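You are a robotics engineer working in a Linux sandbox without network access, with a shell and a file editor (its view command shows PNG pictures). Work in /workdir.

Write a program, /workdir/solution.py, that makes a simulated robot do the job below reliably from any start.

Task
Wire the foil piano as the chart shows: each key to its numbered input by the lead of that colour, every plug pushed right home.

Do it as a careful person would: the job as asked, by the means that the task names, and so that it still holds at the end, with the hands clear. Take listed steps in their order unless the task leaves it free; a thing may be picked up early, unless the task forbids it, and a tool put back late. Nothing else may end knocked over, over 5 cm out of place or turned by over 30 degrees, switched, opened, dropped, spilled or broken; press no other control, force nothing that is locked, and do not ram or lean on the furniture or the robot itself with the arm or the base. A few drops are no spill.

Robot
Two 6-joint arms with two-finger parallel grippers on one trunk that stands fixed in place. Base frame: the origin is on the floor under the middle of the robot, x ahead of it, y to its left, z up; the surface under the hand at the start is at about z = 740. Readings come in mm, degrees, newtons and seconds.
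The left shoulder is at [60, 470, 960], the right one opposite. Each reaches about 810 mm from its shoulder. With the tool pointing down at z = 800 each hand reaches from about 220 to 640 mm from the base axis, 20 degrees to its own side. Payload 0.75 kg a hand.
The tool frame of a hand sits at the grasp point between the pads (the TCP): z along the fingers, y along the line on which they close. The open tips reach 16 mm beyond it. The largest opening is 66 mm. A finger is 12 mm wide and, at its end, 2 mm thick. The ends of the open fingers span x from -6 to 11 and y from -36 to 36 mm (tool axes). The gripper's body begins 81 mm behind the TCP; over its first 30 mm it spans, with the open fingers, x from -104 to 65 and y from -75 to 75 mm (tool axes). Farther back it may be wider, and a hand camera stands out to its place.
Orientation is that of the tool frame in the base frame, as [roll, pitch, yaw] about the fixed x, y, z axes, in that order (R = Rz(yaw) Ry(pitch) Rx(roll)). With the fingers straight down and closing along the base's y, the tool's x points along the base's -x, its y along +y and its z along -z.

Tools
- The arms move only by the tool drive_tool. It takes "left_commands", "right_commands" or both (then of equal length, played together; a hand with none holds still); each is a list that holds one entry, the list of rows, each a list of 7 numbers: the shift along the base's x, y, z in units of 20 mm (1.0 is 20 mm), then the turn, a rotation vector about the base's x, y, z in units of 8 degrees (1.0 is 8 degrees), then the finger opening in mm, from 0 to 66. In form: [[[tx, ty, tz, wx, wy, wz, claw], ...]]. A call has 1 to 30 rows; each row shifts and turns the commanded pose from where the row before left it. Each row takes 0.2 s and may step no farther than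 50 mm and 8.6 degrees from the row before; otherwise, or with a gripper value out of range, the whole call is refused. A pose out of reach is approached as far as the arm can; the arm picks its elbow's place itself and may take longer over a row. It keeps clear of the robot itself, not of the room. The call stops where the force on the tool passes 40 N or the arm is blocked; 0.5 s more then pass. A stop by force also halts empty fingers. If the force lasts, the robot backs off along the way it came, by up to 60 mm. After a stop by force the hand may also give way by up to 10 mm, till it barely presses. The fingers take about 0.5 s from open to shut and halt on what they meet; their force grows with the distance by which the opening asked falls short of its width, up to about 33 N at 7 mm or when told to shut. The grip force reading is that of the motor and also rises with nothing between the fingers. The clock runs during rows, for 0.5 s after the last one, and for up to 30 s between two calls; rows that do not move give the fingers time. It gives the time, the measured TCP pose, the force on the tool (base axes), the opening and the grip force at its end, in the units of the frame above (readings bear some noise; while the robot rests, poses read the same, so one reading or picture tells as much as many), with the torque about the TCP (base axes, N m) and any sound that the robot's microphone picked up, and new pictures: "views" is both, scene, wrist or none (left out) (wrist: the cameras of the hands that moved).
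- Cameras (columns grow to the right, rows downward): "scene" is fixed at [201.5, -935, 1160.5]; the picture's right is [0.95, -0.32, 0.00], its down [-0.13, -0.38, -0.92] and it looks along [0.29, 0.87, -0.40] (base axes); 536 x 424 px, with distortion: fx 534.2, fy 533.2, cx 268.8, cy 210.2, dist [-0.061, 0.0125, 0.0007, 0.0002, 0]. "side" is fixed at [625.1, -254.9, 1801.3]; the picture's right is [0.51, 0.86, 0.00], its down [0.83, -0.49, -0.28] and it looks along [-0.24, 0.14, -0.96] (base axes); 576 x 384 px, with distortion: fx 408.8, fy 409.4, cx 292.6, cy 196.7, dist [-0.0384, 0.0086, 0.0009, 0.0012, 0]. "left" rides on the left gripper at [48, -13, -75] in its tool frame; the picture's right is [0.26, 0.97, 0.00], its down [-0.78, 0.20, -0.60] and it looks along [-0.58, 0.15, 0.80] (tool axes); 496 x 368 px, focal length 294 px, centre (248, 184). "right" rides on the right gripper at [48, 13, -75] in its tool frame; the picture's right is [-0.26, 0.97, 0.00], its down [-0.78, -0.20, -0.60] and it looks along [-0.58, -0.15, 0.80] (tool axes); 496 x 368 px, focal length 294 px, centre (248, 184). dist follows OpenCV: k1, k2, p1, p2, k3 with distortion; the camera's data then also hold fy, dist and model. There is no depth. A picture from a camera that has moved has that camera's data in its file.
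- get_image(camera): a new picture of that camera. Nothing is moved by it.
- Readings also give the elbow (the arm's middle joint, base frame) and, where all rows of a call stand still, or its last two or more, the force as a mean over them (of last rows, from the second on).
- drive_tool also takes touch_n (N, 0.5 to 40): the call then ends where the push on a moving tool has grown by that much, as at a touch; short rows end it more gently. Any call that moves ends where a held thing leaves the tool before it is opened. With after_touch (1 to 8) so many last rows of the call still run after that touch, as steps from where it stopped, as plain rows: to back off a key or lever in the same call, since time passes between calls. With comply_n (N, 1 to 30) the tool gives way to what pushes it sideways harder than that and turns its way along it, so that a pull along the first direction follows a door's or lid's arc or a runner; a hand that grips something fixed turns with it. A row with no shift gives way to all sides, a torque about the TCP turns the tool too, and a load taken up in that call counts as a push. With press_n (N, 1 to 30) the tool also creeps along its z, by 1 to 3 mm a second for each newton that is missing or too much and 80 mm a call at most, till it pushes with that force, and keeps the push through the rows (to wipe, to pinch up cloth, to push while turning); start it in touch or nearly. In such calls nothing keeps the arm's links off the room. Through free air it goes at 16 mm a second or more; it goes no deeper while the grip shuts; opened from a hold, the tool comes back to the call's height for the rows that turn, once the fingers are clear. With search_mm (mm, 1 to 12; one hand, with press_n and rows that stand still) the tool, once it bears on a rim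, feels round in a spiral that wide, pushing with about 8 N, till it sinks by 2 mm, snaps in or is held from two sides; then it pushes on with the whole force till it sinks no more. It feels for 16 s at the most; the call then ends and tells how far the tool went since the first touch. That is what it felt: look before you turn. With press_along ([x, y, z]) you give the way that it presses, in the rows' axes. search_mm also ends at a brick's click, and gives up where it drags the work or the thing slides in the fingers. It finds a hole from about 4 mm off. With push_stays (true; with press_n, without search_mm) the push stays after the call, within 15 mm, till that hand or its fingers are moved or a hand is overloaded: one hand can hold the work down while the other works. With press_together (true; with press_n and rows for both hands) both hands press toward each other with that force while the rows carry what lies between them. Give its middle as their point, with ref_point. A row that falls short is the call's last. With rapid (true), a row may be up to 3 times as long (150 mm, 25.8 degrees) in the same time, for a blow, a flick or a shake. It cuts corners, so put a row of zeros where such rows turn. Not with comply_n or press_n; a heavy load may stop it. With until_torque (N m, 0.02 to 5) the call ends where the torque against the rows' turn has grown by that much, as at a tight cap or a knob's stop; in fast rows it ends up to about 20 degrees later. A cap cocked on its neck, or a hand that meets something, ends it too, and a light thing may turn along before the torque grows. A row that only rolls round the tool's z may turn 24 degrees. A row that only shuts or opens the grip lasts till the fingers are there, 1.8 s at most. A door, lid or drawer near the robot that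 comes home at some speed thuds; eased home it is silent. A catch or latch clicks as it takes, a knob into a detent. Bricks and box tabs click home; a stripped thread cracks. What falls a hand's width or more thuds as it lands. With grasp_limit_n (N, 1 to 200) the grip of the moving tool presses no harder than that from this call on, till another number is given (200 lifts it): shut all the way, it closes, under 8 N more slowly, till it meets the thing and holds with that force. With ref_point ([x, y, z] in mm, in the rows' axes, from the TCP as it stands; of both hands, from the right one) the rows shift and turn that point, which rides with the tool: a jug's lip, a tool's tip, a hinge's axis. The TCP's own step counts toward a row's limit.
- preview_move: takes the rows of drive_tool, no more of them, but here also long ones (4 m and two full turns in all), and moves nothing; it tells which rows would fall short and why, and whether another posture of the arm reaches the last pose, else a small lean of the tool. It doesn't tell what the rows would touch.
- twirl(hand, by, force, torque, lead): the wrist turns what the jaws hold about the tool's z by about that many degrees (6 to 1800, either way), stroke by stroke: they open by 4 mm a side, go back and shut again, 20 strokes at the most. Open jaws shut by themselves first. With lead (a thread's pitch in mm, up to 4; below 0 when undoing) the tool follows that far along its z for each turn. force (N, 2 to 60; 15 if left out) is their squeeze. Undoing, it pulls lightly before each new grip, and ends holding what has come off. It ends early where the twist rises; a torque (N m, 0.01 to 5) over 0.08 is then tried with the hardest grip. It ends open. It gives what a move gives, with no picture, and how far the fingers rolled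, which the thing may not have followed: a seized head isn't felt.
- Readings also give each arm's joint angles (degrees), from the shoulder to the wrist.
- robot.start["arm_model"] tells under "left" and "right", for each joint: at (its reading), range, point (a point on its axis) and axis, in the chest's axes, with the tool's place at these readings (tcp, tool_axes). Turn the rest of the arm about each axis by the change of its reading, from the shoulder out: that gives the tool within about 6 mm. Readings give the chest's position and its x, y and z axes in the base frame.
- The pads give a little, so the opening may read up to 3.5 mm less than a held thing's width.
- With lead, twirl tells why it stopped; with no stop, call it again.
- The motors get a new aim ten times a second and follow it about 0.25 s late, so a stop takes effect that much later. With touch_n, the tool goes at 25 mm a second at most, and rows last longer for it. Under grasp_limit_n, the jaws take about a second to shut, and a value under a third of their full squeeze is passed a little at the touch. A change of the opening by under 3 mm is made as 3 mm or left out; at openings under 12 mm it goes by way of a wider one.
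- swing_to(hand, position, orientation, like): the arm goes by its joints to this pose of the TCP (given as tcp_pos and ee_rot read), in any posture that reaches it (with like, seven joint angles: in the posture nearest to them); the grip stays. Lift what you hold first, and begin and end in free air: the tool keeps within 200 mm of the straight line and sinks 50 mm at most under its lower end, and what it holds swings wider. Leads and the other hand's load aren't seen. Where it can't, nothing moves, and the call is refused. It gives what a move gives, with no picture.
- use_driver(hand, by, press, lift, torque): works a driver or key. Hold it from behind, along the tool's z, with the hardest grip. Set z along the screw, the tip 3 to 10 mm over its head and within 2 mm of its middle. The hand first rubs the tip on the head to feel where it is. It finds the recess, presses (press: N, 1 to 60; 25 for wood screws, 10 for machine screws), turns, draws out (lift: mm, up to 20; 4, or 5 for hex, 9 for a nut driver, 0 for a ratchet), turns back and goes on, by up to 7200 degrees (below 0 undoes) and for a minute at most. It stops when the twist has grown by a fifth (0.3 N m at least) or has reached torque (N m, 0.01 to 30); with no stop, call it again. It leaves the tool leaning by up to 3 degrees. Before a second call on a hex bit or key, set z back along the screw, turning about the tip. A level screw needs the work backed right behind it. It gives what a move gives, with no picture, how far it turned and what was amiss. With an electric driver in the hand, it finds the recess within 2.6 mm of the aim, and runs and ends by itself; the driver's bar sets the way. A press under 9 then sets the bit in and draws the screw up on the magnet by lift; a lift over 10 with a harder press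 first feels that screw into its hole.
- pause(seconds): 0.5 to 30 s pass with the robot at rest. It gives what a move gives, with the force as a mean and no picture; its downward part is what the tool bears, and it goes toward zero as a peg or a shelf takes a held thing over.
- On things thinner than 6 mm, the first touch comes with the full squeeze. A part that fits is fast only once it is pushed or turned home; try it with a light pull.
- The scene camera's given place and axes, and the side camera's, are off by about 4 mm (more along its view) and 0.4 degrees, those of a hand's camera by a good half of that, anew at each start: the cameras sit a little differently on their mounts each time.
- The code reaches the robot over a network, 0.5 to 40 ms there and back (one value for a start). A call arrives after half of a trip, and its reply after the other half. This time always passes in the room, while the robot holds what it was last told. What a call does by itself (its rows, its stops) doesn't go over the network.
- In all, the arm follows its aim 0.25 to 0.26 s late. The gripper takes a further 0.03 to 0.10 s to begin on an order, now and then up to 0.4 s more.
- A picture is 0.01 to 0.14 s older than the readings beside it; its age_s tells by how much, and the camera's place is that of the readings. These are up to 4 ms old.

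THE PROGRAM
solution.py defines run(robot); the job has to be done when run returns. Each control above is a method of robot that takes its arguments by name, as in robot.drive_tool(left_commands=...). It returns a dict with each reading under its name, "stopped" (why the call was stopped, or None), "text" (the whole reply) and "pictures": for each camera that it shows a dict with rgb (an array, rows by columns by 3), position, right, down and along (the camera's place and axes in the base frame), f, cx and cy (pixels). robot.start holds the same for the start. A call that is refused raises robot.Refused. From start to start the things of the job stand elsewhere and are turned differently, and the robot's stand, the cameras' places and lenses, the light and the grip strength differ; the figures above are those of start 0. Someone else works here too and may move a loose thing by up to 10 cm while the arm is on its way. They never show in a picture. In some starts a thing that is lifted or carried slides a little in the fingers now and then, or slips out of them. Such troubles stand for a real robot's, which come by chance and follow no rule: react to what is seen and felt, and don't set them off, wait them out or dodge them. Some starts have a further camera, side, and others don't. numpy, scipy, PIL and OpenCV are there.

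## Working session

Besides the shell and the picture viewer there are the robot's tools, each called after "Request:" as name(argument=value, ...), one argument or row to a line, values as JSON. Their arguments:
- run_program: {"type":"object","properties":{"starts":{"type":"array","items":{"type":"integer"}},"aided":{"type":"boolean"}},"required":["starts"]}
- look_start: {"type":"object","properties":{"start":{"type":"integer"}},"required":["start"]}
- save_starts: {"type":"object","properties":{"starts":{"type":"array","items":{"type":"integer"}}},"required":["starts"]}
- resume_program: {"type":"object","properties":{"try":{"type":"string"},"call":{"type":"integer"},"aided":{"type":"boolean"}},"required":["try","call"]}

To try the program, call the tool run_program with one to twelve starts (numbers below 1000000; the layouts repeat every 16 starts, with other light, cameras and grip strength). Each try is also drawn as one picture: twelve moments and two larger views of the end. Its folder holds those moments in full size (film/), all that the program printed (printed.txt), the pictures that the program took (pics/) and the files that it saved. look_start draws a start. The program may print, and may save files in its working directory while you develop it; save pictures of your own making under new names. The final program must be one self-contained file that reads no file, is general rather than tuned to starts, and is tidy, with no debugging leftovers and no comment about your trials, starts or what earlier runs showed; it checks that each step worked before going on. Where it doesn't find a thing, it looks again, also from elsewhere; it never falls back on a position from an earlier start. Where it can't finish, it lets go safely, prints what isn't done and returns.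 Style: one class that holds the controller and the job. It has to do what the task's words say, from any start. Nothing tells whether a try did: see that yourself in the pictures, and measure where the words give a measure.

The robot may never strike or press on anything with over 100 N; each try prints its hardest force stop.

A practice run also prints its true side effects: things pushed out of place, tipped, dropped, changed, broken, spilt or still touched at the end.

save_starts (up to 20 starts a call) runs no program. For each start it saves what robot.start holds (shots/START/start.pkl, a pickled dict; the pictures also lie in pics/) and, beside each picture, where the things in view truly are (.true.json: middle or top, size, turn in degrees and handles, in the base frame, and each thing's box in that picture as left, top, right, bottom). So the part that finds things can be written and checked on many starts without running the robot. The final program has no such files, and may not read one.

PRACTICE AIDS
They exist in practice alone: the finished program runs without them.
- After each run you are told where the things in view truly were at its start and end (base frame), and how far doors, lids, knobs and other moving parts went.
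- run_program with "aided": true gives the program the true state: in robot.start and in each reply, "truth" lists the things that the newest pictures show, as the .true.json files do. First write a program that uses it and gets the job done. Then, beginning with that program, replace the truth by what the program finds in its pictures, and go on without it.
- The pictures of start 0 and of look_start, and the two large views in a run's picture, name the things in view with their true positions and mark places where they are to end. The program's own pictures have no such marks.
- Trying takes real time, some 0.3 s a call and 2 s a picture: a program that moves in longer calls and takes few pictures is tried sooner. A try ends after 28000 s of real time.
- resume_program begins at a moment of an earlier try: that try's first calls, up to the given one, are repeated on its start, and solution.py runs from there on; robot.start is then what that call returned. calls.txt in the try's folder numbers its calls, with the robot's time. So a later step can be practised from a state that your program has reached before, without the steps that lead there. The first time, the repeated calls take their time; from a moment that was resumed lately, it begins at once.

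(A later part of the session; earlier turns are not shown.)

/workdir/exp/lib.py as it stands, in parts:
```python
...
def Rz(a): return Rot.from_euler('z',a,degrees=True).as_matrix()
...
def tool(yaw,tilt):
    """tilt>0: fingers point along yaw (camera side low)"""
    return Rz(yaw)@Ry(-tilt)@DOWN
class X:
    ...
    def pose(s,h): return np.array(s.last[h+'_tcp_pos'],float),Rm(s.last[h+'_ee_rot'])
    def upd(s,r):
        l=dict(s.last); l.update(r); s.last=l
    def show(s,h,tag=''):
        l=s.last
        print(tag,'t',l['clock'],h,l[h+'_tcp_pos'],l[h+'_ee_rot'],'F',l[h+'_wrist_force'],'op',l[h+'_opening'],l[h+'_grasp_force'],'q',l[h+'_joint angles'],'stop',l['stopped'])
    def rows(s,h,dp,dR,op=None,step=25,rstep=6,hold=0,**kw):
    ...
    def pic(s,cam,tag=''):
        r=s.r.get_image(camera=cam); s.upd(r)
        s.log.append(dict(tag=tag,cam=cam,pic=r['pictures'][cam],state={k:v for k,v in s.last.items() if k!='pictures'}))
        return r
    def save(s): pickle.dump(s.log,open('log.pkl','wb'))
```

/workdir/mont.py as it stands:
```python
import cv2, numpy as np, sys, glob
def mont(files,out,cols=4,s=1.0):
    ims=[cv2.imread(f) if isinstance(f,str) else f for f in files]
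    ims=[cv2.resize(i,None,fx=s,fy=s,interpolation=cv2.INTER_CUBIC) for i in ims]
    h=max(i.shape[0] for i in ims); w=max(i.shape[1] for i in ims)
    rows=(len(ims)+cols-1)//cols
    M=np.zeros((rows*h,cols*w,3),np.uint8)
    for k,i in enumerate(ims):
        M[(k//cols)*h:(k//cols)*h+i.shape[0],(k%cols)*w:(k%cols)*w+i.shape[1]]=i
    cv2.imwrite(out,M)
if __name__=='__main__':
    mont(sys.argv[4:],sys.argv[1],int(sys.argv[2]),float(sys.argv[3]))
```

View /workdir/v/a.png

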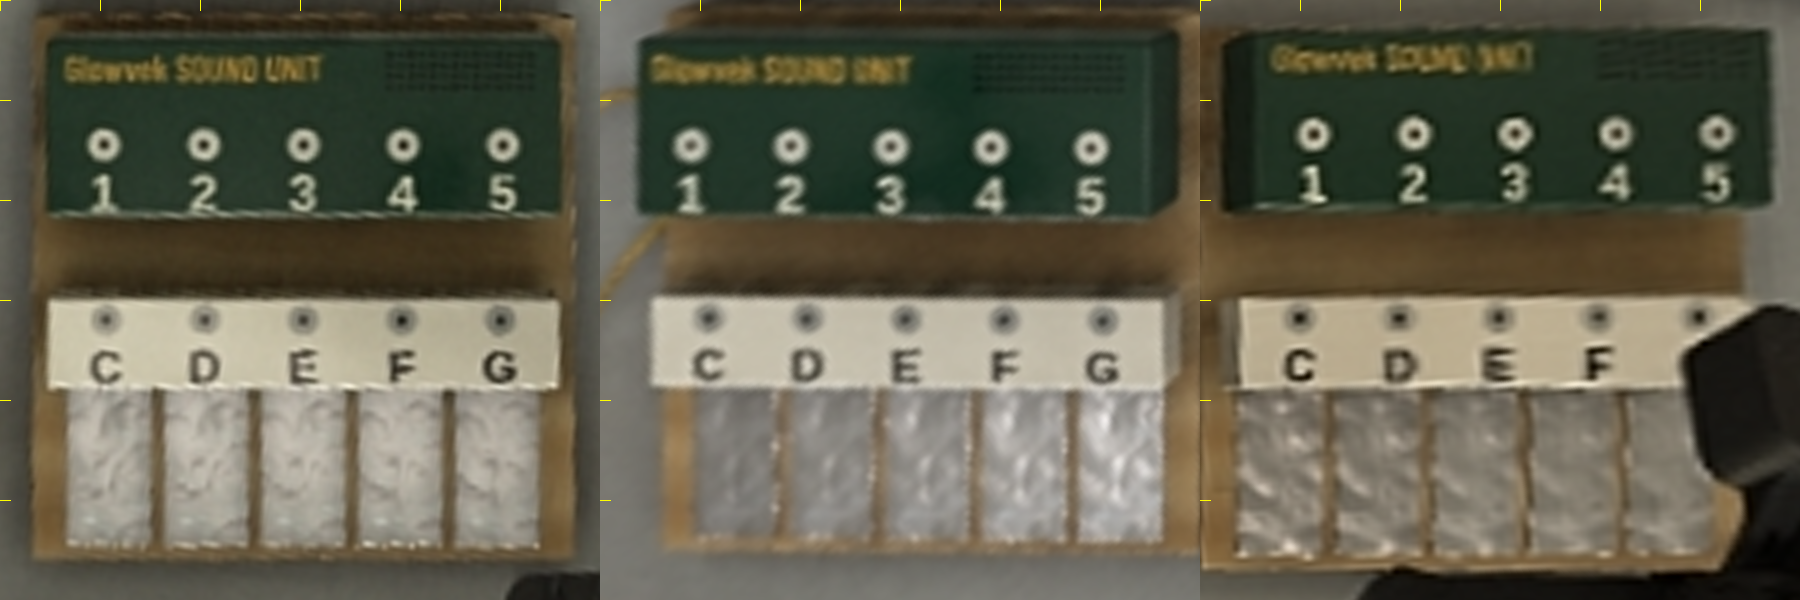

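View /workdir/v/b.png

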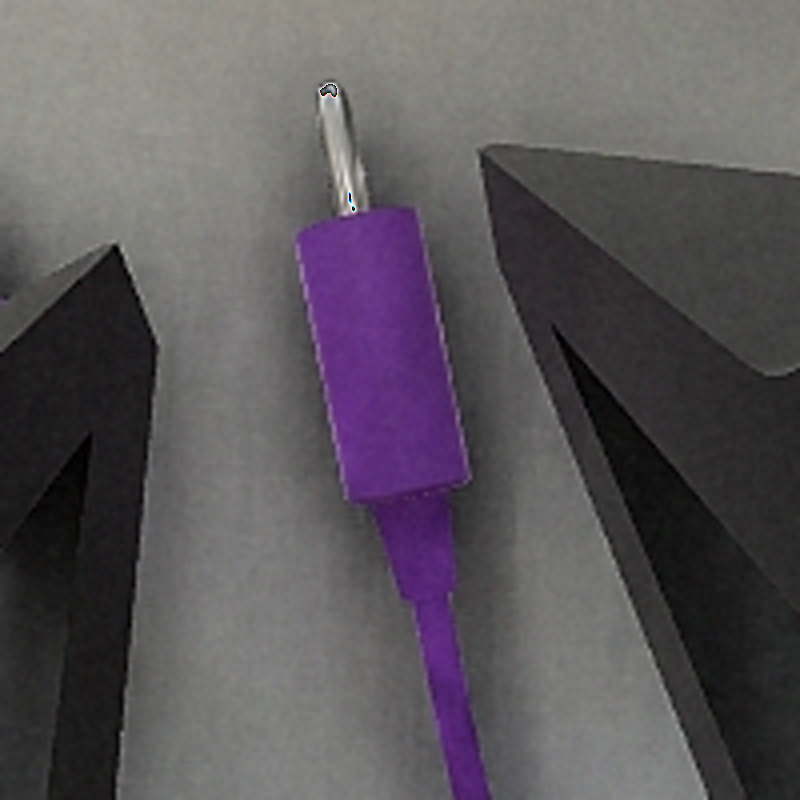

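```bash
cd /workdir; cat >> exp/lib.py <<'E'
    def to(s,h,p,R,op=None,n=2,**kw):
        for i in range(n):
            p0,R0=s.pose(h)
            r=s.rows(h,np.array(p)-p0,R@R0.T,op,hold=1,**kw)
            if r['stopped']: break
        p1,R1=s.pose(h)
        print('to',h,np.array(p,float),'err',p1-p,np.degrees(Rot.from_matrix(R1@R.T).as_rotvec()),'q',s.last[h+'_joint angles'],r['stopped'])
        return r
    def plugs(s,col):
        for t in s.last.get('truth',[]):
            if t['name']==col+' plug': print('   ',t['name'],t['centre'],t.get('yaw'),t.get('tilt'),t.get('foot_top_z'))
E
cat > exp/e2.py <<'E'
def run(robot):
    x=X(robot); h='right'
    x.to(h,[385,-386,860],tool(9,-38),op=30,n=1)
    x.to(h,[389,-385,775],tool(9,-38)); x.pic(h,'pre')
    r=x.rows(h,[0,0,-30],np.eye(3),step=3,touch_n=4); x.show(h,'touch'); x.pic(h,'down')
    x.rows(h,[0,0,0],np.eye(3),op=0,hold=3); x.show(h,'closed'); x.pic(h,'closed'); x.plugs('purple')
    x.to(h,[385,-385,840],tool(9,-38),n=1); x.pic(h,'lift'); x.pic('scene'); x.plugs('purple')
    x.to(h,[420,-330,900],tool(9,0),n=1); x.pic('scene'); x.plugs('purple')
    x.to(h,[450,-280,900],tool(9,52),n=1); x.pic('scene'); x.pic(h); x.plugs('purple')
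    x.to(h,[430,-100,900],tool(9,52),n=1); x.pic('scene'); x.plugs('purple')
    x.to('left',[400,80,900],tool(-80,45),n=1); 
    x.to('left',[420,-10,930],tool(-85,40),n=1); x.pic('left'); x.pic('scene')
    x.to(h,[570,-190,840],tool(9,52),n=2); x.pic('scene'); x.pic('side'); x.pic(h); x.plugs('purple')
    x.save()
E
cat exp/lib.py exp/e2.py > solution.py; cat > sheet.py <<'E'
import sys,glob,pickle
from mont import mont
d=sorted(glob.glob('runs/*'))[-1] if len(sys.argv)<2 or sys.argv[1]=='-' else glob.glob('runs/%s*'%sys.argv[1])[0]
fs=sorted(f for f in glob.glob(d+'/pics/*.png') if not f.split('/')[-1].startswith('000_'))
if len(sys.argv)>2: fs=eval('fs[%s]'%sys.argv[2])
print([f.split('/')[-1][:-4] for f in fs])
mont(fs,'v/a.png',int(sys.argv[3]) if len(sys.argv)>3 else 3,float(sys.argv[4]) if len(sys.argv)>4 else 1)
E
```

```text
(no output)
```

Request:
run_program(
  starts=[0],
  aided=true,
)

```text
start 0: the program ran to its end; ended at 26 s after 27 calls; force stops 0; side effects: pn purple lead a is still touched; picture: runs/003_start0/film.png
truly, at the start (base frame, mm): red patch lead middle [581.0, 135.0, 743.0]; red plug middle [478.0, 174.0, 746.0], turned 80.0 degrees; red plug middle [471.0, 134.0, 746.0], turned 80.0 degrees; yellow patch lead middle [452.0, 32.0, 743.0]; yellow plug middle [359.0, 90.0, 746.0], turned 69.0 degrees; yellow plug middle [344.0, 52.0, 746.0], turned 69.0 degrees; green patch lead middle [443.0, 263.0, 743.0]; green plug middle [338.0, 231.0, 746.0], turned 117.0 degrees; green plug middle [356.0, 196.0, 746.0], turned 117.0 degrees; blue patch lead middle [544.0, -499.0, 743.0]; blue plug middle [452.0, -439.0, 746.0], turned 67.0 degrees; blue plug middle [436.0, -475.0, 746.0], turned 67.0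 degrees; purple patch lead middle [485.0, -388.0, 743.0]; purple plug middle [375.0, -386.0, 746.0], turned 99.0 degrees; purple plug middle [382.0, -425.0, 746.0], turned 99.0 degrees; foil piano middle [509.0, -148.0, 767.0], turned -84.0 degrees
truly, at the end (base frame, mm): red patch lead middle [581.0, 135.0, 743.0]; red plug middle [478.0, 174.0, 746.0], turned 80.0 degrees; red plug middle [471.0, 134.0, 746.0], turned 80.0 degrees; yellow patch lead middle [452.0, 32.0, 743.0]; yellow plug middle [359.0, 90.0, 746.0], turned 69.0 degrees; yellow plug middle [344.0, 52.0, 746.0], turned 69.0 degrees; green patch lead middle [443.0, 263.0, 743.0]; green plug middle [338.0, 231.0, 746.0], turned 117.0 degrees; green plug middle [356.0, 196.0, 746.0], turned 117.0 degrees; blue patch lead middle [544.0, -499.0, 743.0]; blue plug middle [452.0, -439.0, 746.0], turned 67.0 degrees; blue plug middle [436.0, -475.0, 746.0], turned 67.0 degrees; purple patch lead middle [540.0, -219.0, 808.0]; purple plug middle [576.0, -182.0, 827.0], turned 95.0 degrees; purple plug middle [428.0, -325.0, 750.0], turned -45.0 degrees; foil piano middle [509.0, -148.0, 767.0], turned -84.0 degrees
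to right [ 385. -386.  860.] err [-4.3  1.8  3. ] [ 0.4 -0.3 -0.4] q [13.1, 30.6, 0.0, 93.2, 3.1, 93.8, 3.6] None
to right [ 389. -385.  775.] err [ 0.8 -0.5 -0.6] [ 0.2 -0.2  0.1] q [13.0, 42.6, 0.0, 91.4, 2.5, 83.8, 2.6] None
touch t 7.3 right [388.8, -385.8, 754.7] [179.9, -37.9, -170.8] F [0.0, 0.8, 1.9] op 30.0 0.1 q [12.9, 45.2, 0.0, 91.2, 2.4, 81.6, 2.6] stop stopped in row 9 (right hand): the force on the tool changed by as much as was asked; the commanded pose now lies on the row's line, as far along as the tool got
closed t 8.9 right [388.9, -386.2, 754.8] [-180.0, -38.0, -170.8] F [-1.6, -0.7, 0.2] op 10.7 33.2 q [12.9, 45.2, 0.0, 91.2, 2.3, 81.6, 2.6] stop None
    purple plug [376.0, -390.0, 747.0] 101.0 91 [740.0, 754.0]
    purple plug [382.0, -425.0, 746.0] 99.0 90 [740.0, 752.0]
to right [ 385. -385.  840.] err [ 2.9 -0.7 -5. ] [ 0.1  0.4 -0.1] q [12.9, 35.2, 0.0, 91.4, 2.6, 91.7, 3.1] None
    purple plug [375.0, -389.0, 827.0] 101.0 92 [820.0, 834.0]
    purple plug [382.0, -428.0, 746.0] 99.0 90 [738.0, 754.0]
to right [ 420. -330.  900.] err [ 1.3 -1.2  0.1] [-0.1  0.2 -0.3] q [21.0, 12.5, 0.0, 105.4, -0.1, 62.4, 12.3] None
    purple plug [417.0, -333.0, 886.0] 99.0 54 [866.0, 906.0]
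    purple plug [383.0, -431.0, 746.0] 116.0 90 [739.0, 754.0]
to right [ 450. -280.  900.] err [ 1.7 -0.2  7.4] [-0.1 -1.2 -0.1] q [35.3, 5.6, 0.0, 133.2, -111.7, 22.7, 129.7] None
    purple plug [459.0, -275.0, 894.0] 95.0 3 [869.0, 920.0]
    purple plug [381.0, -428.0, 749.0] 153.0 74 [734.0, 764.0]
to right [ 430. -100.  900.] err [-2.2 -4.1 -5.3] [-0.5  0.1  0.1] q [58.1, 23.4, 0.0, 106.8, -76.5, 37.9, 108.3] None
    purple plug [435.0, -99.0, 883.0] 95.0 4 [857.0, 909.0]
    purple plug [419.0, -320.0, 749.0] -175.0 72 [734.0, 765.0]
to left [400.  80. 900.] err [-3.4  0.6  3.6] [ 0.1  1.2 -0.9] q [38.3, 20.4, 0.0, 105.3, 60.0, 34.2, -87.7] None
to left [420. -10. 930.] err [ 1.   5.7 -6.6] [0.4 0.3 0.3] q [44.8, 32.6, 0.0, 77.6, 36.5, 43.8, -60.8] None
to right [ 570. -190.  840.] err [-0.4  2.6  0. ] [0.1 0.  0.2] q [36.0, 35.2, 0.0, 98.7, -97.1, 20.9, 114.9] None
    purple plug [576.0, -182.0, 827.0] 95.0 3 [801.0, 853.0]
    purple plug [428.0, -325.0, 750.0] -45.0 71 [734.0, 765.0]
```

```bash
cd /workdir; python3 sheet.py - : 4 0.85; head -c 1500 runs/003*/printed.txt
```

```text
['004_right', '007_right', '009_right', '011_right', '012_scene', '014_scene', '016_scene', '017_right', '019_scene', '023_left', '024_scene', '027_scene', '028_side', '029_right']
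to right [ 385. -386.  860.] err [-4.3  1.8  3. ] [ 0.4 -0.3 -0.4] q [13.1, 30.6, 0.0, 93.2, 3.1, 93.8, 3.6] None
to right [ 389. -385.  775.] err [ 0.8 -0.5 -0.6] [ 0.2 -0.2  0.1] q [13.0, 42.6, 0.0, 91.4, 2.5, 83.8, 2.6] None
touch t 7.3 right [388.8, -385.8, 754.7] [179.9, -37.9, -170.8] F [0.0, 0.8, 1.9] op 30.0 0.1 q [12.9, 45.2, 0.0, 91.2, 2.4, 81.6, 2.6] stop stopped in row 9 (right hand): the force on the tool changed by as much as was asked; the commanded pose now lies on the row's line, as far along as the tool got
closed t 8.9 right [388.9, -386.2, 754.8] [-180.0, -38.0, -170.8] F [-1.6, -0.7, 0.2] op 10.7 33.2 q [12.9, 45.2, 0.0, 91.2, 2.3, 81.6, 2.6] stop None
    purple plug [376.0, -390.0, 747.0] 101.0 91 [740.0, 754.0]
    purple plug [382.0, -425.0, 746.0] 99.0 90 [740.0, 752.0]
to right [ 385. -385.  840.] err [ 2.9 -0.7 -5. ] [ 0.1  0.4 -0.1] q [12.9, 35.2, 0.0, 91.4, 2.6, 91.7, 3.1] None
    purple plug [375.0, -389.0, 827.0] 101.0 92 [820.0, 834.0]
    purple plug [382.0, -428.0, 746.0] 99.0 90 [738.0, 754.0]
to right [ 420. -330.  900.] err [ 1.3 -1.2  0.1] [-0.1  0.2 -0.3] q [21.0, 12.5, 0.0, 105.4, -0.1, 62.4, 12.3] None
    purple plug [417.0, -333.0, 886.0] 99.0 54 [866.0, 906.0]
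    purple plug [383.0, -431.0, 746.0] 116.0 90 [739.0, 754.0]
to right [ 450. -280.  900.] err [ 1.7 -0.2  7.4] [-0.1 -1.2 -0.1] q [35.3, 5.6, 0.0, 133.2, -111.7, 22.7, 129.7] None
    purple plug [459.0, -275.0, 894.0] 95.0 3 [869.0, 920.0]
    purple plug [381.0, -428.0, 
```

View /workdir/v/a.png

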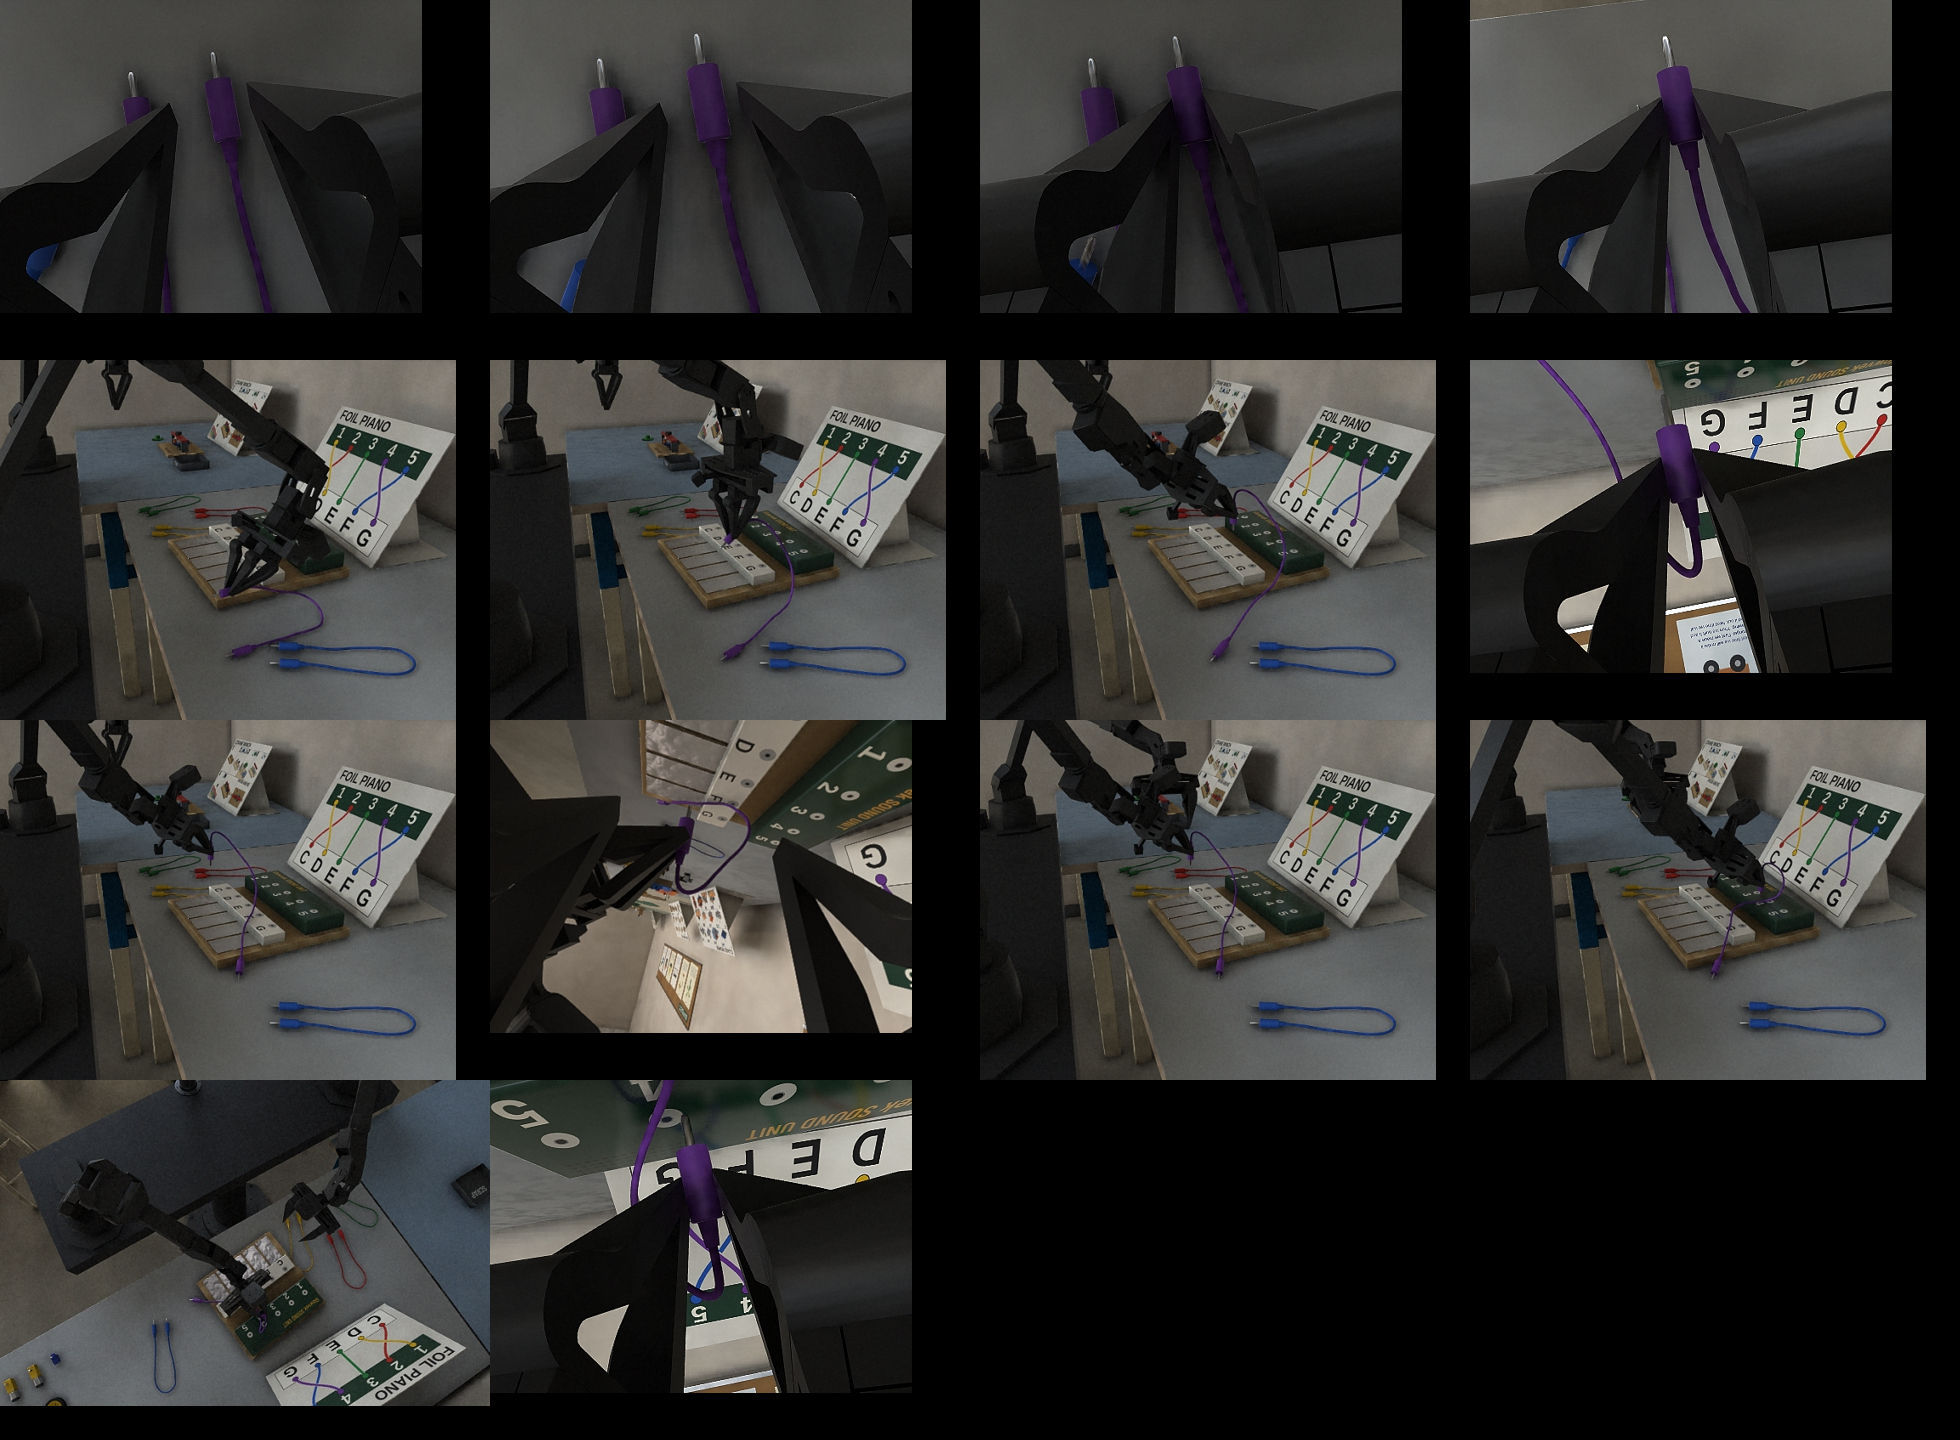

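```bash
cd /workdir; tail -6 runs/003*/calls.txt; cat > exp/e3.py <<'E'
def run(robot):
    x=X(robot); h='right'; x.op[h]=0
    def plug():
        x.pic('scene')
        t=[t for t in x.last['truth'] if t['name']=='purple plug'][0]
        print('   plug',t['centre'],t['yaw'],t['tilt'],t['foot_top_z'],[ (t['centre'],t['yaw']) for t in x.last['truth'] if 'piano' in t['name']]); return np.array(t['centre'])
    for i in range(3):
        c=plug(); d=np.array([591.8,-189.6,826])-c
        x.rows(h,d,np.eye(3),step=5,hold=1); x.show(h)
    plug(); x.pic(h)
    x.rows(h,[0,0,-20],np.eye(3),step=2,touch_n=3); x.show(h); plug(); x.pic(h)
    r=robot.drive_tool(right_commands=[[[0,0,0,0,0,0,0]]*10],press_n=15,search_mm=5,press_along=[0,0,-1]); x.upd(r); print(r['text']); plug(); x.pic(h)
    r=robot.drive_tool(right_commands=[[[0,0,0,0,0,0,0]]*10],press_n=25,press_along=[0,0,-1]); x.upd(r); x.show(h); print([l for l in r['text'].split('\n') if not l.startswith(('left','right_','chest'))]); plug(); x.pic(h)
    x.rows(h,[0,0,0],np.eye(3),op=26,hold=2); x.show(h); plug(); x.pic(h)
    x.rows(h,[-40,-6,40],np.eye(3)); x.show(h); x.pic(h)
    x.to(h,[400,-300,950],tool(0,0),n=1); plug(); x.pic('side'); x.plugs('purple')
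    x.save()
E
cat exp/lib.py exp/e3.py > solution.py
```

```text
22 22.9 s get_image
23 25.2 s drive_tool
24 26.2 s drive_tool
25 26.2 s get_image
26 26.2 s get_image
27 26.2 s get_image
```

Request:
resume_program(
  try="003_start0",
  call=24,
  aided=true,
)

```text
start 0: the program ran to its end; ended at 53 s after 25 calls; force stops 0; side effects: none; picture: runs/004_start0/film.png
truly, at the start (base frame, mm): red patch lead middle [581.0, 135.0, 743.0]; red plug middle [478.0, 174.0, 746.0], turned 80.0 degrees; red plug middle [471.0, 134.0, 746.0], turned 80.0 degrees; yellow patch lead middle [452.0, 32.0, 743.0]; yellow plug middle [359.0, 90.0, 746.0], turned 69.0 degrees; yellow plug middle [344.0, 52.0, 746.0], turned 69.0 degrees; green patch lead middle [443.0, 263.0, 743.0]; green plug middle [338.0, 231.0, 746.0], turned 117.0 degrees; green plug middle [356.0, 196.0, 746.0], turned 117.0 degrees; blue patch lead middle [544.0, -499.0, 743.0]; blue plug middle [452.0, -439.0, 746.0], turned 67.0 degrees; blue plug middle [436.0, -475.0, 746.0], turned 67.0 degrees; purple patch lead middle [485.0, -388.0, 743.0]; purple plug middle [375.0, -386.0, 746.0], turned 99.0 degrees; purple plug middle [382.0, -425.0, 746.0], turned 99.0 degrees; foil piano middle [509.0, -148.0, 767.0], turned -84.0 degrees
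truly, at the end (base frame, mm): red patch lead middle [581.0, 135.0, 743.0]; red plug middle [478.0, 174.0, 746.0], turned 80.0 degrees; red plug middle [471.0, 134.0, 746.0], turned 80.0 degrees; yellow patch lead middle [452.0, 32.0, 743.0]; yellow plug middle [359.0, 90.0, 746.0], turned 69.0 degrees; yellow plug middle [344.0, 52.0, 746.0], turned 69.0 degrees; green patch lead middle [443.0, 263.0, 743.0]; green plug middle [338.0, 231.0, 746.0], turned 117.0 degrees; green plug middle [356.0, 196.0, 746.0], turned 117.0 degrees; blue patch lead middle [544.0, -499.0, 743.0]; blue plug middle [452.0, -439.0, 746.0], turned 67.0 degrees; blue plug middle [436.0, -475.0, 746.0], turned 67.0 degrees; purple patch lead middle [539.0, -230.0, 806.0]; purple plug middle [594.0, -190.0, 804.0], turned 90.0 degrees; purple plug middle [432.0, -331.0, 750.0], turned -27.0 degrees; foil piano middle [509.0, -148.0, 767.0], turned -84.0 degrees
27.2] [179.4, 52.8, -171.4] F [2.1, 1.0, 1.4] op 11.1 33.2 q [34.0, 38.3, 0.0, 96.2, -102.8, 19.9, 119.5] stop stopped in row 10 (right hand): the force on the tool changed by as much as was asked; the commanded pose now lies on the row's line, as far along as the tool got
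   plug [594.0, -189.0, 814.0] 95.0 3 [788.0, 840.0] [([509.0, -148.0, 767.0], -84.0)]
clock: 45.1
left_tcp_pos: [421.3, -5.2, 923.9]
left_ee_rot: [-179.7, 39.7, 95.5]
left_wrist_force: [0.1, -0.1, 0.6]
left_mean force: [0.29, -0.31, 0.22]
left_moment: [0.05, 0.05, 0.0]
left_opening: 65.9
left_grasp_force: 0.0
left_joint angles: [44.8, 32.7, 0.0, 77.4, 36.5, 43.8, -60.8]
left_elbow: [210.2, 319.9, 1179.9]
right_tcp_pos: [585.8, -195.4, 815.5]
right_ee_rot: [179.5, 56.7, -172.3]
right_wrist_force: [-0.8, -0.2, 3.0]
right_mean force: [0.38, 0.09, 8.62]
right_moment: [0.06, 0.03, 0.02]
right_opening: 11.1
right_grasp_force: 32.2
right_joint angles: [34.8, 40.4, 0.0, 98.0, -117.5, 24.8, 135.4]
right_elbow: [257.0, -333.2, 1150.2]
right joints allow a turn about the tool's z of: [40.0, -310.0]
the right tool went since the first touch: [-2.7, -0.6, -11.3]
chest position: [0.0, 0.1, 960.0]
chest axes: [[1.0, 0.0, 0.0001], [0.0, 1.0, 0.0], [-0.0001, 0.0, 1.0]]
heard: snap
stopped in row 10 (right hand): it sank and bears again, or is held from two sides; the commanded pose is now the measured one
   plug [593.0, -190.0, 804.0] 91.0 2 [778.0, 830.0] [([509.0, -148.0, 767.0], -84.0)]
 t 47.7 right [593.1, -194.3, 810.7] [179.0, 59.6, -173.0] F [-16.6, -9.6, 21.4] op 11.1 33.2 q [34.7, 42.6, 0.0, 97.0, -124.0, 27.8, 142.0] stop None
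['clock: 47.7', "right joints allow a turn about the tool's z of: [30.0, -320.0]"]
   plug [596.0, -189.0, 804.0] 91.0 7 [778.0, 830.0] [([509.0, -148.0, 767.0], -84.0)]
 t 49.0 right [594.0, -192.0, 808.1] [178.9, 59.7, -172.7] F [-4.2, -2.6, 14.0] op 26.3 0.2 q [34.8, 43.2, 0.0, 96.6, -124.9, 27.6, 142.8] stop None
   plug [594.0, -190.0, 804.0] 90.0 1 [779.0, 830.0] [([509.0, -148.0, 767.0], -84.0)]
 t 50.2 right [547.6, -203.0, 816.9] [179.7, 56.2, -172.2] F [2.2, 1.5, -1.2] op 26.3 0.1 q [37.0, 36.0, 0.0, 107.1, -121.6, 28.1, 142.1] stop None
to right [ 400. -300.  950.] err [-4.1  4.1  4.7] [-0.9  0.1 -0.1] q [27.8, 7.1, 0.0, 101.5, -0.7, 71.9, 28.1] None
   plug [594.0, -190.0, 804.0] 90.0 1 [779.0, 830.0] [([509.0, -148.0, 767.0], -84.0)]
    purple plug [594.0, -190.0, 804.0] 90.0 1 [779.0, 830.0]
    purple plug [432.0, -331.0, 750.0] -27.0 71 [733.0, 766.0]
```

```bash
cd /workdir; python3 sheet.py - -9: 3 1;  head -c 1800 runs/004*/printed.txt
```

```text
['042_scene', '043_right', '045_scene', '046_right', '048_scene', '049_right', '051_right', '053_scene', '054_side']
   plug [576.0, -182.0, 827.0] 95.0 3 [801.0, 853.0] [([509.0, -148.0, 767.0], -84.0)]
 t 27.7 right [585.9, -194.7, 838.5] [179.5, 52.1, -171.4] F [-3.0, -2.2, 0.4] op 11.1 33.2 q [34.0, 36.6, 0.0, 96.2, -96.3, 19.5, 112.8] stop None
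   plug [593.0, -189.0, 826.0] 95.0 3 [800.0, 851.0] [([509.0, -148.0, 767.0], -84.0)]
 t 28.6 right [586.1, -194.7, 838.6] [179.6, 52.2, -171.3] F [-1.1, -0.3, 0.6] op 11.1 33.2 q [34.0, 36.6, 0.0, 96.2, -96.4, 19.5, 112.8] stop None
   plug [593.0, -189.0, 826.0] 95.0 3 [800.0, 852.0] [([509.0, -148.0, 767.0], -84.0)]
 t 29.6 right [586.4, -194.5, 838.9] [179.8, 52.3, -171.0] F [-0.1, -0.7, 0.6] op 11.1 32.7 q [34.0, 36.7, 0.0, 96.2, -96.8, 19.5, 113.1] stop None
   plug [593.0, -189.0, 826.0] 95.0 3 [800.0, 852.0] [([509.0, -148.0, 767.0], -84.0)]
 t 32.4 right [587.2, -194.8, 827.2] [179.4, 52.8, -171.4] F [2.1, 1.0, 1.4] op 11.1 33.2 q [34.0, 38.3, 0.0, 96.2, -102.8, 19.9, 119.5] stop stopped in row 10 (right hand): the force on the tool changed by as much as was asked; the commanded pose now lies on the row's line, as far along as the tool got
   plug [594.0, -189.0, 814.0] 95.0 3 [788.0, 840.0] [([509.0, -148.0, 767.0], -84.0)]
clock: 45.1
left_tcp_pos: [421.3, -5.2, 923.9]
left_ee_rot: [-179.7, 39.7, 95.5]
left_wrist_force: [0.1, -0.1, 0.6]
left_mean force: [0.29, -0.31, 0.22]
left_moment: [0.05, 0.05, 0.0]
left_opening: 65.9
left_grasp_force: 0.0
left_joint angles: [44.8, 32.7, 0.0, 77.4, 36.5, 43.8, -60.8]
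left_elbow: [210.2, 319.9, 1179.9]
right_tcp_pos: [585.8, -195.4, 815.5]
right_ee_rot: [179.5, 56.7, -172.3]
right_wrist_force: [-0.8, -0.2, 3.0]
right_mean force: [0.38, 0.09, 8.62]
right_moment: [0.06, 0.03, 0.02]
right_opening: 11.1
right_grasp_force: 32.2
right_joint angles: [34.8, 40.4, 0.0, 98.0, -117.5, 24.8, 135.4]
righ
```

View /workdir/v/a.png

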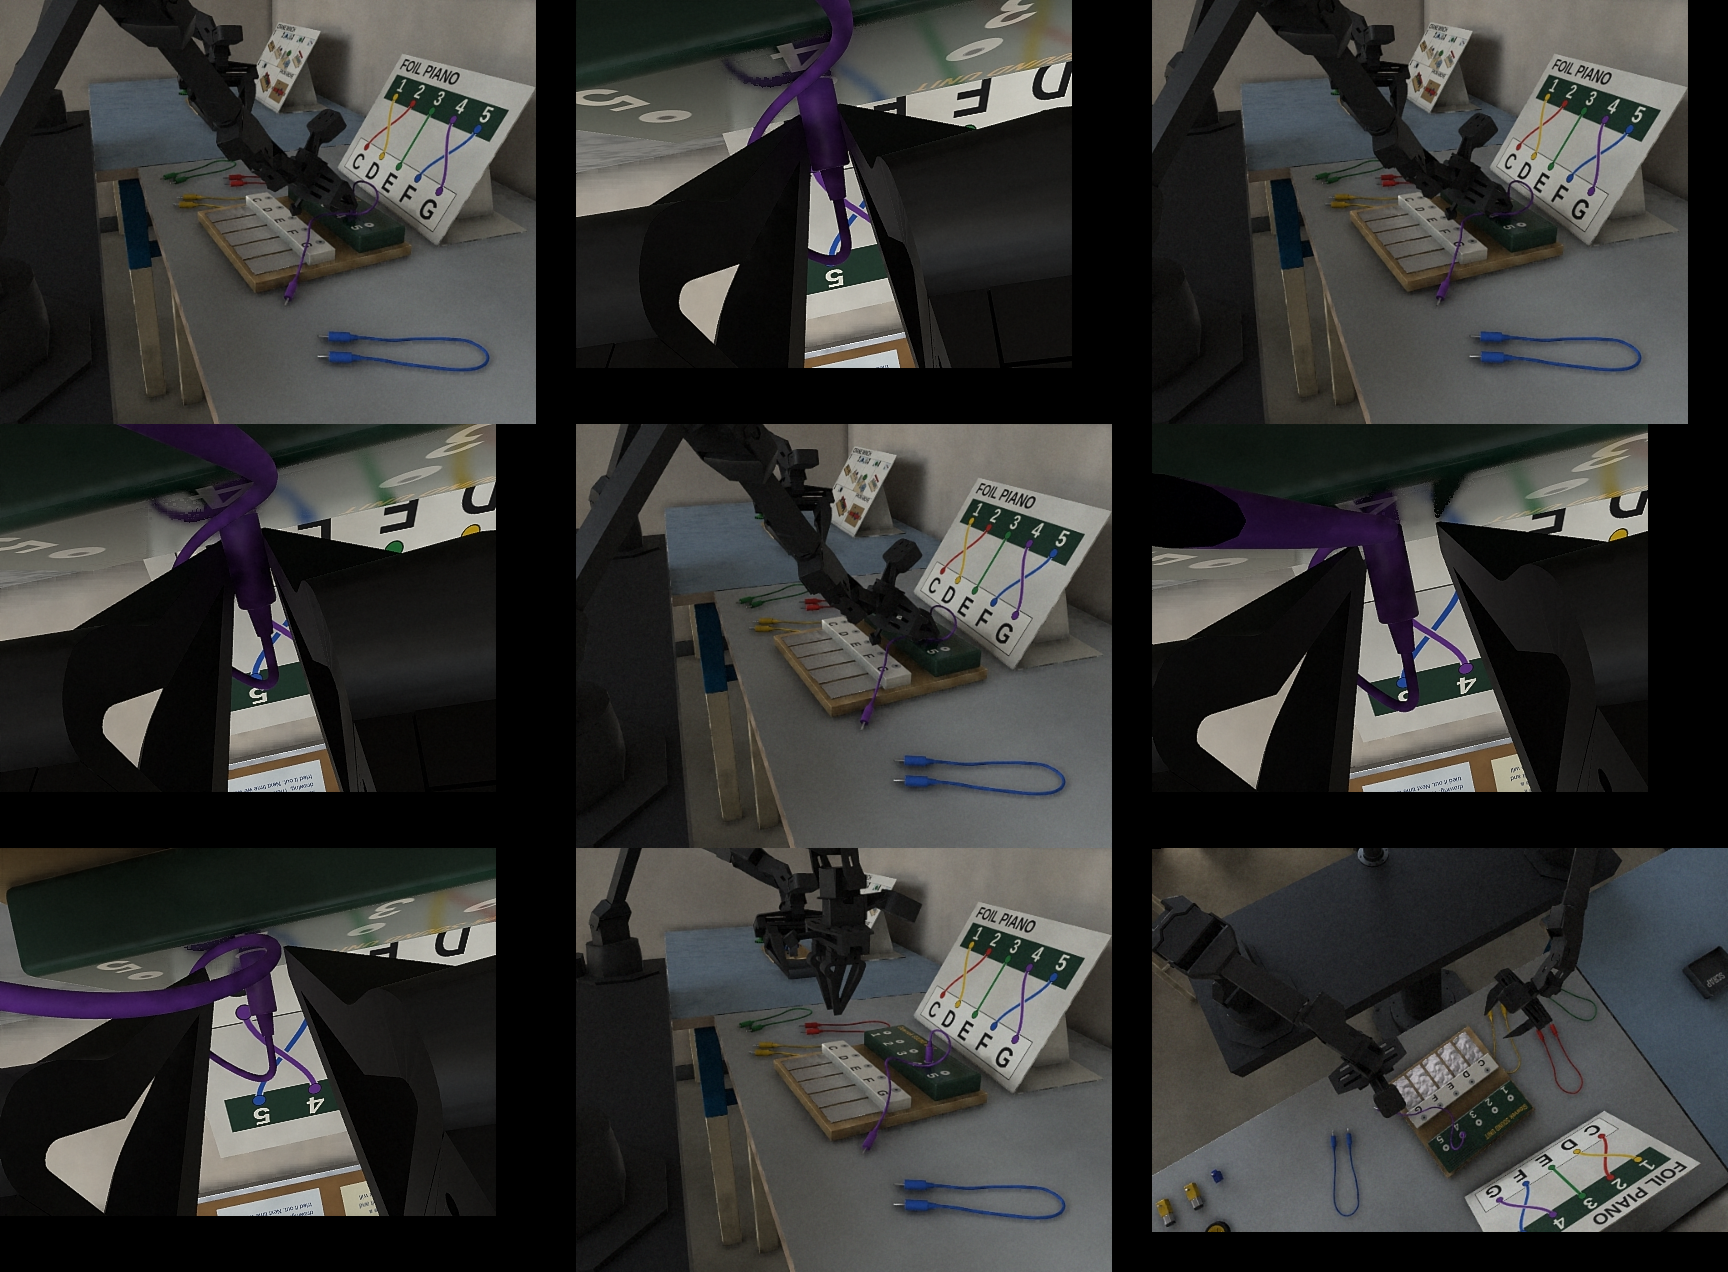

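```bash
cd /workdir; cat > exp/e4.py <<'E'
def run(robot):
    x=X(robot); h='right'
    def plug(tag,pic=True):
        if pic: x.pic(h)
        p,R=x.pose(h)
        ts=[t for t in x.last['truth'] if t['name']=='purple plug']
        t=min(ts,key=lambda t:np.linalg.norm(t['centre']-p))
        print(tag,'plug',t['centre'],'tilt',t['tilt'],'in hand',R.T@(t['centre']-p),'tcp',p,'pitch',x.last[h+'_ee_rot'][1],'F',x.last[h+'_wrist_force'],'g',x.last[h+'_opening'],x.last[h+'_grasp_force'])
    x.to(h,[381,-383,800],tool(9,0),op=26,n=2)
    x.rows(h,[0,0,-50],np.eye(3),step=3,touch_n=4)
    x.rows(h,[0,0,0],np.eye(3),op=0,hold=3); plug('closed')
    x.to(h,[385,-385,830],tool(9,0),n=1)
    x.to(h,[400,-350,830],tool(-15,30),n=1)
    x.to(h,[420,-340,800],tool(-15,62),n=2); plug('tilted'); x.pic('scene')
    x.rows(h,[0,0,-50],np.eye(3),step=2,touch_n=3); plug('touch'); x.pic('scene')
    x.rows(h,[0,0,0],np.eye(3),hold=3,grasp_limit_n=4); plug('light')
    f=Rz(-15)@np.array([1.,0,0]); ax=Rz(-15)@np.array([0,1.,0])
    for i in range(4):
        x.rows(h,-f*5+[0,0,0],np.eye(3),step=2); plug('back')
    for i in range(3):
        p,R=x.pose(h)
        x.rows(h,[0,0,-1],Rot.from_rotvec(np.radians(11)*ax).as_matrix(),rstep=3,ref_point=[float(a) for a in R@[0,0,10]]); plug('rot')
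    x.pic('scene')
    x.rows(h,[0,0,0],np.eye(3),hold=3,grasp_limit_n=200)
    x.rows(h,[0,0,40],np.eye(3)); plug('lift'); x.pic('scene')
E
cat exp/lib.py exp/e4.py > solution.py
```

```text
(no output)
```

Request:
run_program(
  starts=[0],
  aided=true,
)

```text
start 0: the program ran to its end; ended at 31 s after 35 calls; force stops 0; side effects: pn purple lead a is still touched; picture: runs/005_start0/film.png
truly, at the start (base frame, mm): red patch lead middle [581.0, 135.0, 743.0]; red plug middle [478.0, 174.0, 746.0], turned 80.0 degrees; red plug middle [471.0, 134.0, 746.0], turned 80.0 degrees; yellow patch lead middle [452.0, 32.0, 743.0]; yellow plug middle [359.0, 90.0, 746.0], turned 69.0 degrees; yellow plug middle [344.0, 52.0, 746.0], turned 69.0 degrees; green patch lead middle [443.0, 263.0, 743.0]; green plug middle [338.0, 231.0, 746.0], turned 117.0 degrees; green plug middle [356.0, 196.0, 746.0], turned 117.0 degrees; blue patch lead middle [544.0, -499.0, 743.0]; blue plug middle [452.0, -439.0, 746.0], turned 67.0 degrees; blue plug middle [436.0, -475.0, 746.0], turned 67.0 degrees; purple patch lead middle [485.0, -388.0, 743.0]; purple plug middle [375.0, -386.0, 746.0], turned 99.0 degrees; purple plug middle [382.0, -425.0, 746.0], turned 99.0 degrees; foil piano middle [509.0, -148.0, 767.0], turned -84.0 degrees
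truly, at the end (base frame, mm): red patch lead middle [581.0, 135.0, 743.0]; red plug middle [478.0, 174.0, 746.0], turned 80.0 degrees; red plug middle [471.0, 134.0, 746.0], turned 80.0 degrees; yellow patch lead middle [452.0, 32.0, 743.0]; yellow plug middle [359.0, 90.0, 746.0], turned 69.0 degrees; yellow plug middle [344.0, 52.0, 746.0], turned 69.0 degrees; green patch lead middle [443.0, 263.0, 743.0]; green plug middle [338.0, 231.0, 746.0], turned 117.0 degrees; green plug middle [356.0, 196.0, 746.0], turned 117.0 degrees; blue patch lead middle [544.0, -499.0, 743.0]; blue plug middle [452.0, -439.0, 746.0], turned 67.0 degrees; blue plug middle [436.0, -475.0, 746.0], turned 67.0 degrees; purple patch lead middle [494.0, -382.0, 767.0]; purple plug middle [399.0, -333.0, 796.0], turned 80.0 degrees; purple plug middle [382.0, -428.0, 746.0], turned 100.0 degrees; foil piano middle [509.0, -148.0, 767.0], turned -84.0 degrees
to right [ 381. -383.  800.] err [-3.2 -1.3 -1.6] [-0.1  0.4  0.3] q [15.1, 16.3, 0.0, 124.6, 0.1, 39.5, 5.7] None
closed plug [375.0, -384.0, 747.0] tilt 90 in hand [5.2 0.1 9.2] tcp [ 380.2 -383.3  756.2] pitch -0.3 F [1.7, 0.8, 0.7] g 11.1 32.8
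to right [ 385. -385.  830.] err [-6.5 -0.4 -5.9] [-0.2  1.6  0.2] q [14.8, 13.0, 0.0, 122.8, 0.3, 45.8, 5.3] None
to right [ 400. -350.  830.] err [ 8.5 -1.3  7.8] [-0.7 -1.5 -0.3] q [30.7, 9.2, 0.0, 133.5, -58.9, 26.4, 97.4] None
to right [ 420. -340.  800.] err [-1.7  0.4 -1.2] [-0.3  0.1  0.5] q [43.0, 30.6, 0.0, 139.3, -117.1, 57.0, 169.4] None
tilted plug [424.0, -336.0, 790.0] tilt 29 in hand [5.6 5.  8.2] tcp [ 418.3 -339.6  798.8] pitch 62.0 F [-0.3, -0.6, 0.3] g 11.1 32.9
touch plug [424.0, -336.0, 762.0] tilt 29 in hand [6.6 5.2 8.5] tcp [ 418.4 -339.9  771.8] pitch 62.1 F [-1.8, 0.1, 2.6] g 11.1 32.5
light plug [424.0, -336.0, 762.0] tilt 29 in hand [6.6 5.3 8.4] tcp [ 418.5 -340.   771.8] pitch 62.1 F [-1.1, 0.0, 1.6] g 11.8 5.9
back plug [423.0, -336.0, 763.0] tilt 29 in hand [5.7 5.2 7.8] tcp [ 417.6 -339.9  771.7] pitch 62.1 F [0.6, 1.0, 0.6] g 11.8 5.7
back plug [419.0, -334.0, 763.0] tilt 29 in hand [5.9 5.2 7.4] tcp [ 414.  -338.   771.7] pitch 62.1 F [2.0, 0.7, 0.4] g 11.8 5.9
back plug [414.0, -333.0, 763.0] tilt 29 in hand [5.7 5.4 8.1] tcp [ 408.3 -337.   771.9] pitch 62.2 F [3.3, 0.4, 0.7] g 11.8 5.6
back plug [410.0, -332.0, 763.0] tilt 29 in hand [5.6 5.4 7.9] tcp [ 404.4 -336.   771.7] pitch 62.2 F [1.8, 0.2, 1.1] g 11.8 5.3
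rot plug [403.0, -331.0, 760.0] tilt 40 in hand [5.8 5.1 8.5] tcp [ 398.9 -335.1  769.9] pitch 50.7 F [0.2, -0.7, -1.7] g 11.8 5.6
rot plug [399.0, -334.0, 757.0] tilt 51 in hand [6.  3.6 8.7] tcp [ 397.2 -337.1  767.6] pitch 39.6 F [-1.7, -0.2, -2.2] g 11.8 5.4
rot plug [398.0, -334.0, 757.0] tilt 62 in hand [5.7 3.1 8.9] tcp [ 398.  -337.   767.6] pitch 28.2 F [-1.2, 0.0, -1.9] g 11.8 5.3
lift plug [399.0, -333.0, 796.0] tilt 62 in hand [5.5 2.7 9. ] tcp [ 398.9 -335.6  806.6] pitch 28.2 F [0.3, 0.2, -1.5] g 11.1 33.3
```

```bash
cd /workdir; python3 sheet.py - : 4 0.7
```

```text
['006_right', '012_right', '013_scene', '015_right', '016_scene', '018_right', '020_right', '022_right', '024_right', '027_right', '029_right', '031_right', '033_right', '034_scene', '037_right', '038_scene']
```

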